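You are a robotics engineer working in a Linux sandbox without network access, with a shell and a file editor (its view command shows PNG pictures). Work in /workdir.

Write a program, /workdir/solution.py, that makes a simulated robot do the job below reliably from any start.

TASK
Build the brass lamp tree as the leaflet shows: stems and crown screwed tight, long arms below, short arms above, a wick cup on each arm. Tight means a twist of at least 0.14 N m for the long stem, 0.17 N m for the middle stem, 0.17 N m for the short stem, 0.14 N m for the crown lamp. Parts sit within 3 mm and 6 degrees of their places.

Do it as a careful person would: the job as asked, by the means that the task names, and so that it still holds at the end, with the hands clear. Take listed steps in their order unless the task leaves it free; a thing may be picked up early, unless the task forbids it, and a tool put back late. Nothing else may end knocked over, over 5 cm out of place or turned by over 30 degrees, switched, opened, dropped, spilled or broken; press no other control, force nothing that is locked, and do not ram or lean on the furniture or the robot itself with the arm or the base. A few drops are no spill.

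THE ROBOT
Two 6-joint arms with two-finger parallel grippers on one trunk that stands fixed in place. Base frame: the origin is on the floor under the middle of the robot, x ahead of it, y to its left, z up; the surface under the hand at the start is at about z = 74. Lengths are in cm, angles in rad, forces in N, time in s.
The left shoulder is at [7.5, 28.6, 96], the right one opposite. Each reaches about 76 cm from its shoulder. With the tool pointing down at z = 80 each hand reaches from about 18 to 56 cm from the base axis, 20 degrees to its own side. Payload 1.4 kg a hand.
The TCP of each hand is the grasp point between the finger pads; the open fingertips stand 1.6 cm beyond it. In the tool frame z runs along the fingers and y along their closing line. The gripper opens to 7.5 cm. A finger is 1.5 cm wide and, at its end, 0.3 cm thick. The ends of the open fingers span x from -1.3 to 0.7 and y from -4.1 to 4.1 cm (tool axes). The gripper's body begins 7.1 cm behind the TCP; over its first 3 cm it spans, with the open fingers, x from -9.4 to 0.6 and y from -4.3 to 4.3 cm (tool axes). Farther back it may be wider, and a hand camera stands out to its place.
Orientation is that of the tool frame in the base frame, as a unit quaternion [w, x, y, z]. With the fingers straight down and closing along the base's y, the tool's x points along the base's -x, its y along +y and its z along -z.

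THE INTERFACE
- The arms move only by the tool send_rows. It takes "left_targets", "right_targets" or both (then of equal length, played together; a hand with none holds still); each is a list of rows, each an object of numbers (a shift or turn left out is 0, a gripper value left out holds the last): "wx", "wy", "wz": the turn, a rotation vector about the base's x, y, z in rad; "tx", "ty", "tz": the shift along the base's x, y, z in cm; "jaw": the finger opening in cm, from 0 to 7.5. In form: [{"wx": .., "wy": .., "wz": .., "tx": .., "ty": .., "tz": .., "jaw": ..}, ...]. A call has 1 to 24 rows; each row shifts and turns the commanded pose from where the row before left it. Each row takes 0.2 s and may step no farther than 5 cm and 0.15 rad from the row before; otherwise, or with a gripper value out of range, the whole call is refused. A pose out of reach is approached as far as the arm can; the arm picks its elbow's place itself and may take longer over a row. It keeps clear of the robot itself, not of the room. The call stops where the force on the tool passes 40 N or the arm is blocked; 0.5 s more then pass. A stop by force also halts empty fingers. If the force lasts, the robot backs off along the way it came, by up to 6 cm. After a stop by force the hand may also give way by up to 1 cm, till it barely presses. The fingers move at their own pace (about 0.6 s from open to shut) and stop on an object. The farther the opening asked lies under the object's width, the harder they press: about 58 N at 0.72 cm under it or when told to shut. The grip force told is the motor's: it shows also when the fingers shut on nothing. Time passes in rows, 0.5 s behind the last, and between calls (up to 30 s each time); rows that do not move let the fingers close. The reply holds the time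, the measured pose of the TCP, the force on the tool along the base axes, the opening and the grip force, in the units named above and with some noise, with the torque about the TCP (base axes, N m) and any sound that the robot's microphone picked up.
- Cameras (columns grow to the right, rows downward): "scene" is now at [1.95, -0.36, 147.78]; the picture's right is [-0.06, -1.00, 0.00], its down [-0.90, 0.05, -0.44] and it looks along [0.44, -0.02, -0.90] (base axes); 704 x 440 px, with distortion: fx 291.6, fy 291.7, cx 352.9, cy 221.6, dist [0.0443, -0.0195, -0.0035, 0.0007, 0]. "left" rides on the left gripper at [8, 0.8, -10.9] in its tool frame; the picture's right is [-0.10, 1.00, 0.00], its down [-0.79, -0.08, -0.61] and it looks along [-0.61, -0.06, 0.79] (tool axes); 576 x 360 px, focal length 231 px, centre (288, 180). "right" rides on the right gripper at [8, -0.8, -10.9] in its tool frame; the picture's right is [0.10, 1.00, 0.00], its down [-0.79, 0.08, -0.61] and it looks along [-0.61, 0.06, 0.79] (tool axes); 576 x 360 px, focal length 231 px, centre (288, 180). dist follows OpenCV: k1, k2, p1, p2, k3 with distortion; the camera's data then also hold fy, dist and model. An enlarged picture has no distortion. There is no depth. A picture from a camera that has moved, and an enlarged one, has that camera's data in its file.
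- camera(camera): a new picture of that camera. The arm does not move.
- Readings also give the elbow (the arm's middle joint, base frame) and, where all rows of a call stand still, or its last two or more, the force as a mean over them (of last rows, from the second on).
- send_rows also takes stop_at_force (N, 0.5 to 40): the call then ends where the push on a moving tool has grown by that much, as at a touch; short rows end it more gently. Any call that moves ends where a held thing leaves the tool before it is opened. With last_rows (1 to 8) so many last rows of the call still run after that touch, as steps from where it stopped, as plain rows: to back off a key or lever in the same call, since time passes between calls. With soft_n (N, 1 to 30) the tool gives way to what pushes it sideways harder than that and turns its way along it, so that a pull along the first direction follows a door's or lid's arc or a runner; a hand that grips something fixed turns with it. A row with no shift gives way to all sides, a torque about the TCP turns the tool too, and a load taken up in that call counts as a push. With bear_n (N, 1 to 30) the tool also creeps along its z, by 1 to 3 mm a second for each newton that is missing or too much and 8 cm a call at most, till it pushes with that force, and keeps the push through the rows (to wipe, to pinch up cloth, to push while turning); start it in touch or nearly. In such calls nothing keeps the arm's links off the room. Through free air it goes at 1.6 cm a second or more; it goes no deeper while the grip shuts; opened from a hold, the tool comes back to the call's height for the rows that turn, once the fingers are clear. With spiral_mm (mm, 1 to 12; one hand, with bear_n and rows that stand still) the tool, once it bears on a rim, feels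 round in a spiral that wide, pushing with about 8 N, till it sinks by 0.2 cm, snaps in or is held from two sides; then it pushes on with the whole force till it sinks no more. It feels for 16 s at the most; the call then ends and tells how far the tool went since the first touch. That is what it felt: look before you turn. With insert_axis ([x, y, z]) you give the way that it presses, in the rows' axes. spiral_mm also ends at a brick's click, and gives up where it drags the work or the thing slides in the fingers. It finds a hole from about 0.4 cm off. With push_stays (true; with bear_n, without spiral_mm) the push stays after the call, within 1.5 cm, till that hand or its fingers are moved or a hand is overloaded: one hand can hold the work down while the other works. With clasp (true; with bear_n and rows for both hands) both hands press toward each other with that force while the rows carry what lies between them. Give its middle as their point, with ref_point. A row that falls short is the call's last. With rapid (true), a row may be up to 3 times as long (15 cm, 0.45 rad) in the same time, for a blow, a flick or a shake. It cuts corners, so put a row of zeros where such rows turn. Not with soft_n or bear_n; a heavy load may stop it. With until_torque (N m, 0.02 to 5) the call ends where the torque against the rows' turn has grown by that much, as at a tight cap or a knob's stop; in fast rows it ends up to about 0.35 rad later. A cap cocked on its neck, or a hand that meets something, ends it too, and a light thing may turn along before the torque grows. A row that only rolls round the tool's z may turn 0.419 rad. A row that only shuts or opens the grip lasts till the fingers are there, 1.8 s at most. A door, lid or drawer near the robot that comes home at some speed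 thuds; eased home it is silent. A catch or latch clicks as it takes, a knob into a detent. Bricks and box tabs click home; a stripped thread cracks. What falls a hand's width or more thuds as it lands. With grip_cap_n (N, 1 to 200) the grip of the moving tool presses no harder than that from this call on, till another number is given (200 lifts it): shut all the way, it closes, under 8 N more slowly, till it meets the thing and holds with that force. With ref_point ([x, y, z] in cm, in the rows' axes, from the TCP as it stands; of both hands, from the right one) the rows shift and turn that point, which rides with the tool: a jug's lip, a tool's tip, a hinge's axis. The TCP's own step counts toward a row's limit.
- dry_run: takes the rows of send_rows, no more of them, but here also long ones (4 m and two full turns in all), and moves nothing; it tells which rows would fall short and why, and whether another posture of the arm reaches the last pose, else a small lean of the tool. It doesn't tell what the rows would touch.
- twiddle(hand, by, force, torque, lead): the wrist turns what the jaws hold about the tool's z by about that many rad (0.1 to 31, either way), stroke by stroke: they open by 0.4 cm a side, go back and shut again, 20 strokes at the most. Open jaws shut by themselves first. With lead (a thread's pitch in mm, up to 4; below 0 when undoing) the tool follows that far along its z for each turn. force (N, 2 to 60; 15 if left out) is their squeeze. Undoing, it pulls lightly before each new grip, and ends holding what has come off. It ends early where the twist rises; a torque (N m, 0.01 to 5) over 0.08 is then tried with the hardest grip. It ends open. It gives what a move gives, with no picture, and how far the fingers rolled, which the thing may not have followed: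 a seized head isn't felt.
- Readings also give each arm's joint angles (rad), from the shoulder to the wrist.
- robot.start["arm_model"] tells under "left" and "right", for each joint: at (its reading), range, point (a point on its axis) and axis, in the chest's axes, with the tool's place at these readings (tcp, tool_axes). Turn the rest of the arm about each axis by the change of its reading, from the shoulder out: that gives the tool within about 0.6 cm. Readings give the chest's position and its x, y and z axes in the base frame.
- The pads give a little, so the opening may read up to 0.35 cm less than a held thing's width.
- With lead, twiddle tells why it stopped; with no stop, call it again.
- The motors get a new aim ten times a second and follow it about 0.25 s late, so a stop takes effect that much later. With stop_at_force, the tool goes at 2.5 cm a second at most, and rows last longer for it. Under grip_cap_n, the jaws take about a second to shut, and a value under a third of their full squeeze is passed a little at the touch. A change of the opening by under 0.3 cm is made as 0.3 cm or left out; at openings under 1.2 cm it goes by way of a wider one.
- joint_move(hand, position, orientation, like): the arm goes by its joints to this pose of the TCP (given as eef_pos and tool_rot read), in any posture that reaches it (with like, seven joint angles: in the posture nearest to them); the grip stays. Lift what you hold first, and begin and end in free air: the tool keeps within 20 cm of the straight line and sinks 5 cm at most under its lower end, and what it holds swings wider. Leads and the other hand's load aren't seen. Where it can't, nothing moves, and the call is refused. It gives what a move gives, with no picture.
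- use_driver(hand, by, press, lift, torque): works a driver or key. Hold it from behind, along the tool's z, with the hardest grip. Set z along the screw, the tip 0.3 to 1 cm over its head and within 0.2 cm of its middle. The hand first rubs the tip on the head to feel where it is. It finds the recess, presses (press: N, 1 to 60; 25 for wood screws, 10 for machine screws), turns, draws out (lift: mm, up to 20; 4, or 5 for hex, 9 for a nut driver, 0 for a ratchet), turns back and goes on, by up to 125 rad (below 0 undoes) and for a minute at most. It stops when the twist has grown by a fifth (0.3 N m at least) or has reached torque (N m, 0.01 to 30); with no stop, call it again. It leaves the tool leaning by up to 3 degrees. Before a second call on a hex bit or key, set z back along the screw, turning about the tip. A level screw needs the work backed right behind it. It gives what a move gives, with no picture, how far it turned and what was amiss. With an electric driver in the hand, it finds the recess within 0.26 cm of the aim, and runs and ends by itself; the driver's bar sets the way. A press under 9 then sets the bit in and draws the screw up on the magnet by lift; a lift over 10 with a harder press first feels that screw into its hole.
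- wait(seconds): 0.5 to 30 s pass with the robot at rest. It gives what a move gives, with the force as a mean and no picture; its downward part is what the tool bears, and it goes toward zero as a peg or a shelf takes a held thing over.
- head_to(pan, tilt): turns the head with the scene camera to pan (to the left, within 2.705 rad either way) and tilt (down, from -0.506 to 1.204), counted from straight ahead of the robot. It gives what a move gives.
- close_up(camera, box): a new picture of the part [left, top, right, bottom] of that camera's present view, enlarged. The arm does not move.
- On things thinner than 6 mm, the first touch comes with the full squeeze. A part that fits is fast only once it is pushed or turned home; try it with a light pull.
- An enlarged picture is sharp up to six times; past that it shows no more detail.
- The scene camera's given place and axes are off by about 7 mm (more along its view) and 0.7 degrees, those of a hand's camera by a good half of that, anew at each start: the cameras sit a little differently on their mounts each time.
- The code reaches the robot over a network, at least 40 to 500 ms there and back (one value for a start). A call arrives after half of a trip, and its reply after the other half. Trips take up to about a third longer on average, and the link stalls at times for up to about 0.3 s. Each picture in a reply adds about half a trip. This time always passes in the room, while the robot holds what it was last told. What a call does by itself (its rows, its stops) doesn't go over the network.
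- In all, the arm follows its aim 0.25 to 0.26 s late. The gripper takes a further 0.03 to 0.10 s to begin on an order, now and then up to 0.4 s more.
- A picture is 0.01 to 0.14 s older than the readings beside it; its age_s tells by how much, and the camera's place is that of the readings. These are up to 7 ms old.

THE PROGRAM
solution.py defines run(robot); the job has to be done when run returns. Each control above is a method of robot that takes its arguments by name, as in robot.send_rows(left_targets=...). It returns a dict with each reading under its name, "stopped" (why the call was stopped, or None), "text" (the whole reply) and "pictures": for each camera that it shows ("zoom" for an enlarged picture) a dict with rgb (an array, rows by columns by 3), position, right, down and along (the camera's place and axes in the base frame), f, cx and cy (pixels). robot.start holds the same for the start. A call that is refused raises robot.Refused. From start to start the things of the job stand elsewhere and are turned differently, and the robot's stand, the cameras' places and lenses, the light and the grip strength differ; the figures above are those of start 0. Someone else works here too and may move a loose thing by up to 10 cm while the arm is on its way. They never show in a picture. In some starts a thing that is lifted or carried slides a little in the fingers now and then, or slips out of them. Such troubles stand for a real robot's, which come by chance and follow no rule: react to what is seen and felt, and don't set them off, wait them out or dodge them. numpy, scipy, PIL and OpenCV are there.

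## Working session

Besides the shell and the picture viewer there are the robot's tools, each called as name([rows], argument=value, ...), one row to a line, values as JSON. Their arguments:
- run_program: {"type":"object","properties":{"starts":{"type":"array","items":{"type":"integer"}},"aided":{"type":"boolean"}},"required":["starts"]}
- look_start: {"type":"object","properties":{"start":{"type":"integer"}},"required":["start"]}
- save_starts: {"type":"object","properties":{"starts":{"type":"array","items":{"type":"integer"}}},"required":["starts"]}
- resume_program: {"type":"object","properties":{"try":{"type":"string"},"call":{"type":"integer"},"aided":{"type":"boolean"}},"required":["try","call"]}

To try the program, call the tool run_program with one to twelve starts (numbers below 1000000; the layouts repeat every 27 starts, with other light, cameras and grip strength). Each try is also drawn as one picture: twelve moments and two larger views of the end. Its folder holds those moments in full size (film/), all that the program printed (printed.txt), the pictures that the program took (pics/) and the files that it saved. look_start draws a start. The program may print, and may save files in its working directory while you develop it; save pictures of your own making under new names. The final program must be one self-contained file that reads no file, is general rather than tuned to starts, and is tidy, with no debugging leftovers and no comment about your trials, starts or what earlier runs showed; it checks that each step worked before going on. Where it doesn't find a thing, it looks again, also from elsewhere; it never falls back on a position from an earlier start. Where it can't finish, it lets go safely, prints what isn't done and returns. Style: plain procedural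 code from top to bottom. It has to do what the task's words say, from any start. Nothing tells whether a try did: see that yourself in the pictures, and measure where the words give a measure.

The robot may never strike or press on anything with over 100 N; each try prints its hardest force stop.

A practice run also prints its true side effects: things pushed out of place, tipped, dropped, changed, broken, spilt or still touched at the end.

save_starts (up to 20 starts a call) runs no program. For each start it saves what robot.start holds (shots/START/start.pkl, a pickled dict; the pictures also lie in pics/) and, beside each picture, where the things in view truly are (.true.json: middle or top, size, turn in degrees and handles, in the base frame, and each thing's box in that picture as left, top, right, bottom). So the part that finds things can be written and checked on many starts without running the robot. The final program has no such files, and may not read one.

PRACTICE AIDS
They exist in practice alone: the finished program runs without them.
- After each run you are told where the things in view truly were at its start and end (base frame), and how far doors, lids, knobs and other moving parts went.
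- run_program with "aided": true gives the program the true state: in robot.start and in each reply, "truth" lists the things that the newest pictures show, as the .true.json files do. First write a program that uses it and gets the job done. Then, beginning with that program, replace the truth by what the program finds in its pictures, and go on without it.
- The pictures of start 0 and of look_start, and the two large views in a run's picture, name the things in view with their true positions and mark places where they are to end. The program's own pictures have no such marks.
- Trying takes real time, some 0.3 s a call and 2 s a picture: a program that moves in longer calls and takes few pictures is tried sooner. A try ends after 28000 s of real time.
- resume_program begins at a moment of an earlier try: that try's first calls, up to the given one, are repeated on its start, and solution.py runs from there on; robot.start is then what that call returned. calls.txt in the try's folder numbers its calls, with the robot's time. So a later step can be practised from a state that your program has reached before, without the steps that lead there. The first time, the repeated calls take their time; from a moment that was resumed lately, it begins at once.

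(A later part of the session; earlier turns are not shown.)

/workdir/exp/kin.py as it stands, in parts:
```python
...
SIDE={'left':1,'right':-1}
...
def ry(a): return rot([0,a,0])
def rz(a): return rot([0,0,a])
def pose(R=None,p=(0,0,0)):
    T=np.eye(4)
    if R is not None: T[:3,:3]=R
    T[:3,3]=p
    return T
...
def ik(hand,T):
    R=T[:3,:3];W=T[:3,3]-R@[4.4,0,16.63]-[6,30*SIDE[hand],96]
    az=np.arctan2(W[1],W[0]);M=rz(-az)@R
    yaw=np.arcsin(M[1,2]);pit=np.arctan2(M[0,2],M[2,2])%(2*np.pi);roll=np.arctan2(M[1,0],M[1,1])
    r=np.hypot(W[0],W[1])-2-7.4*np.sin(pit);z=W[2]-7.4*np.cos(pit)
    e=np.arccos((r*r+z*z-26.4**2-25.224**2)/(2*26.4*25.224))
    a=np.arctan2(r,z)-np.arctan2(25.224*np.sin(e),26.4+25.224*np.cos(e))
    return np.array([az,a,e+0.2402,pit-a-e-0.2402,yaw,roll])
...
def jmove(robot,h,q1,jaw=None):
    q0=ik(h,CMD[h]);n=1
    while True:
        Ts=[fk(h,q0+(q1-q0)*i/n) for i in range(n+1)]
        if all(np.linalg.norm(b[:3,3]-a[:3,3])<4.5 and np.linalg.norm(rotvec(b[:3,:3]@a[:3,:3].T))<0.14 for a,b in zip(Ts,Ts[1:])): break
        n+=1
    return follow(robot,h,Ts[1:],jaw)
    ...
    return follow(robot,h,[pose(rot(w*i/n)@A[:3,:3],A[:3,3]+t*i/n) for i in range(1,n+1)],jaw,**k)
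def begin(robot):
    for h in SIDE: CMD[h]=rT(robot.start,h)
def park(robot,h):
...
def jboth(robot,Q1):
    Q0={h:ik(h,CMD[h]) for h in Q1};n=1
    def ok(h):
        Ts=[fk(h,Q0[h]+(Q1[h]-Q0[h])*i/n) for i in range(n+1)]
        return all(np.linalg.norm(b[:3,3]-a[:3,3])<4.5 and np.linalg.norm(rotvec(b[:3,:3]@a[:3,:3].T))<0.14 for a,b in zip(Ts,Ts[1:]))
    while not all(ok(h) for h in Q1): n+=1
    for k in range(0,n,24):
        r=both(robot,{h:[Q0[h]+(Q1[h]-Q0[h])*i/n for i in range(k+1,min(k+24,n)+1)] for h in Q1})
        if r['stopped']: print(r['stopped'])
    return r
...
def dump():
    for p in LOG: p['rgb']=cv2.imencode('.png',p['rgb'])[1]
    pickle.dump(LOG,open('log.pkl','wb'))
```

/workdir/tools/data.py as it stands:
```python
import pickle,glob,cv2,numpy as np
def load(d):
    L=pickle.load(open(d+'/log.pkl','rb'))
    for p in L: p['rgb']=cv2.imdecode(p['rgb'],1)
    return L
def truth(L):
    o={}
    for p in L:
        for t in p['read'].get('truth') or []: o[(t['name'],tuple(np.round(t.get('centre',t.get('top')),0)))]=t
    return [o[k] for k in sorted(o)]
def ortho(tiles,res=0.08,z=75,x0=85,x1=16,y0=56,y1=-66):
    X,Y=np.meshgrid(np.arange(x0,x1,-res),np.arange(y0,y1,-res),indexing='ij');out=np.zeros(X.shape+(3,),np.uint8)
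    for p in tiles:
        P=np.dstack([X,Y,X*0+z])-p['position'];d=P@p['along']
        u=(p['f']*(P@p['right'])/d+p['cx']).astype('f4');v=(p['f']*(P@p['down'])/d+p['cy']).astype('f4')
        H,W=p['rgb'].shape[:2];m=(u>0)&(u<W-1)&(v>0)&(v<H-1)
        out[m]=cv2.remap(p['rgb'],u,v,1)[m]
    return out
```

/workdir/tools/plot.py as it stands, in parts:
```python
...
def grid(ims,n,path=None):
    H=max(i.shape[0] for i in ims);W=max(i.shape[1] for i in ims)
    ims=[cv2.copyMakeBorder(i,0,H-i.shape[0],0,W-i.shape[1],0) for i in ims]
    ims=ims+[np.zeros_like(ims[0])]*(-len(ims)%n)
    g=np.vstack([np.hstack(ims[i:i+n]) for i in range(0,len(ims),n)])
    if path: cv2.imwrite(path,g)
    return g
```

View /workdir/pics/m.png

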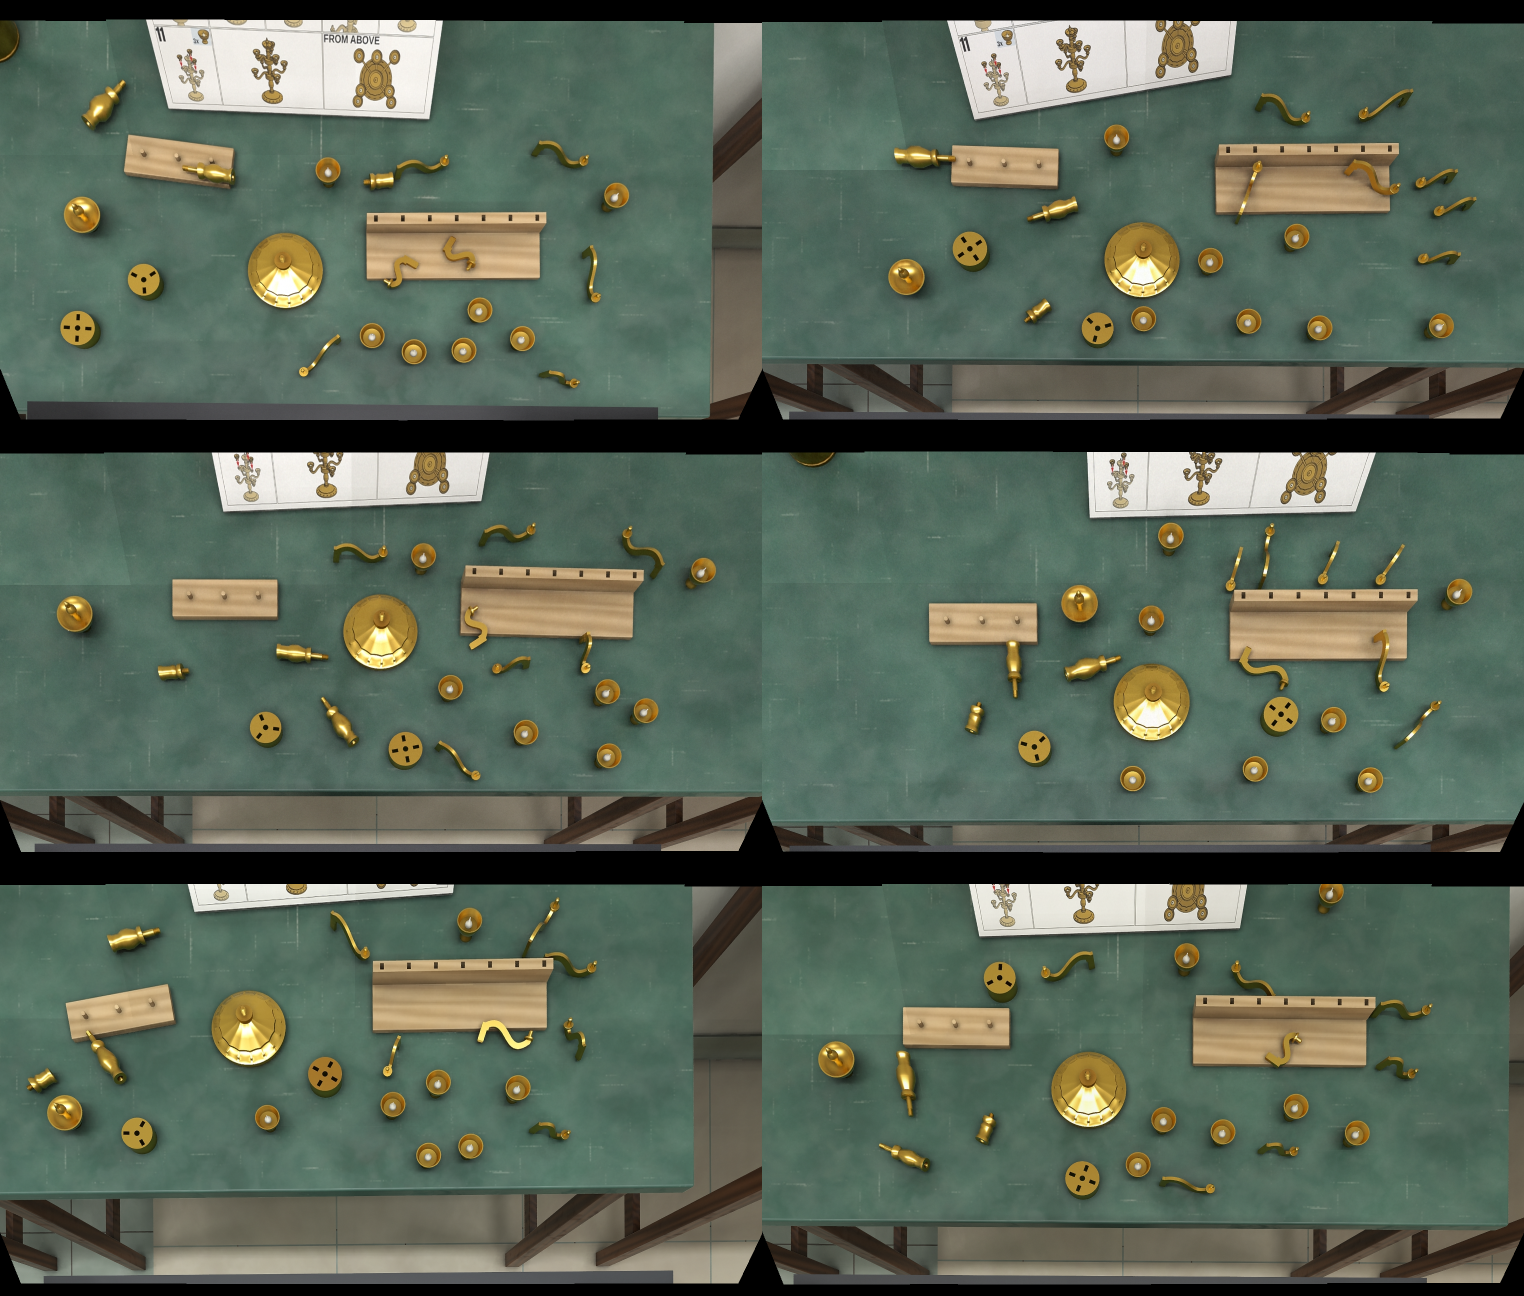

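View /workdir/pics/m2.png

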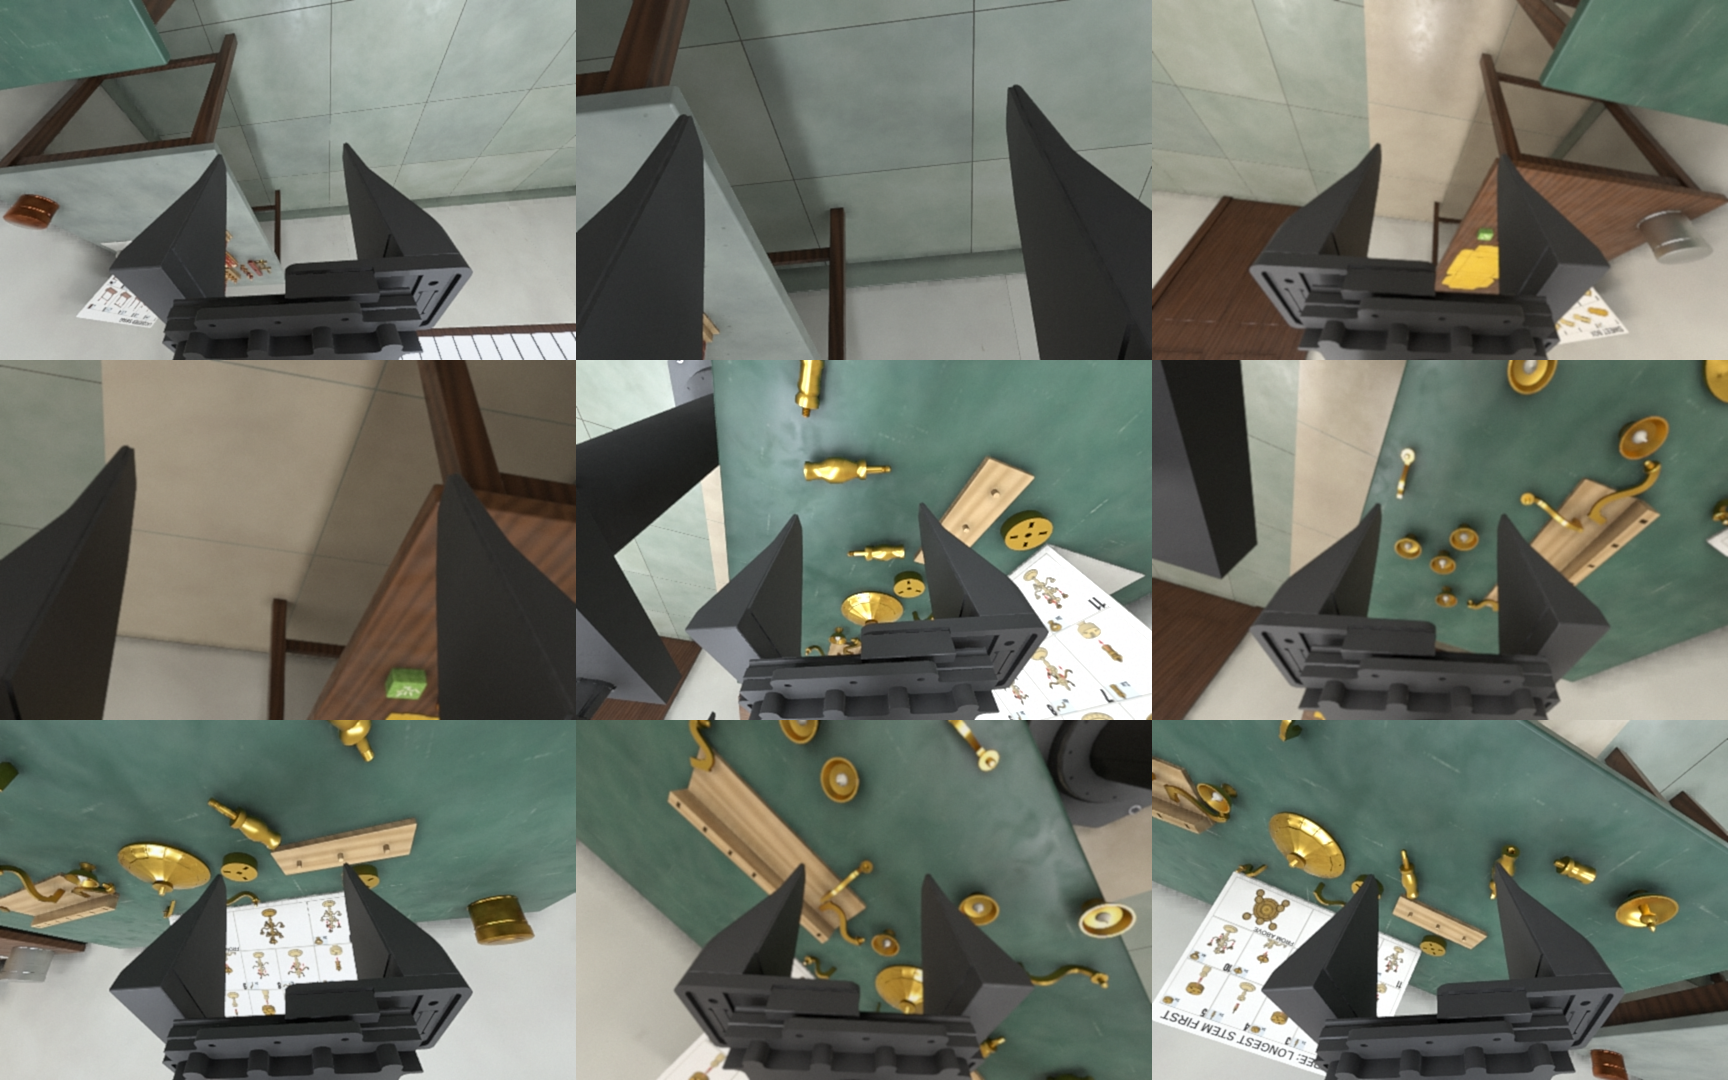

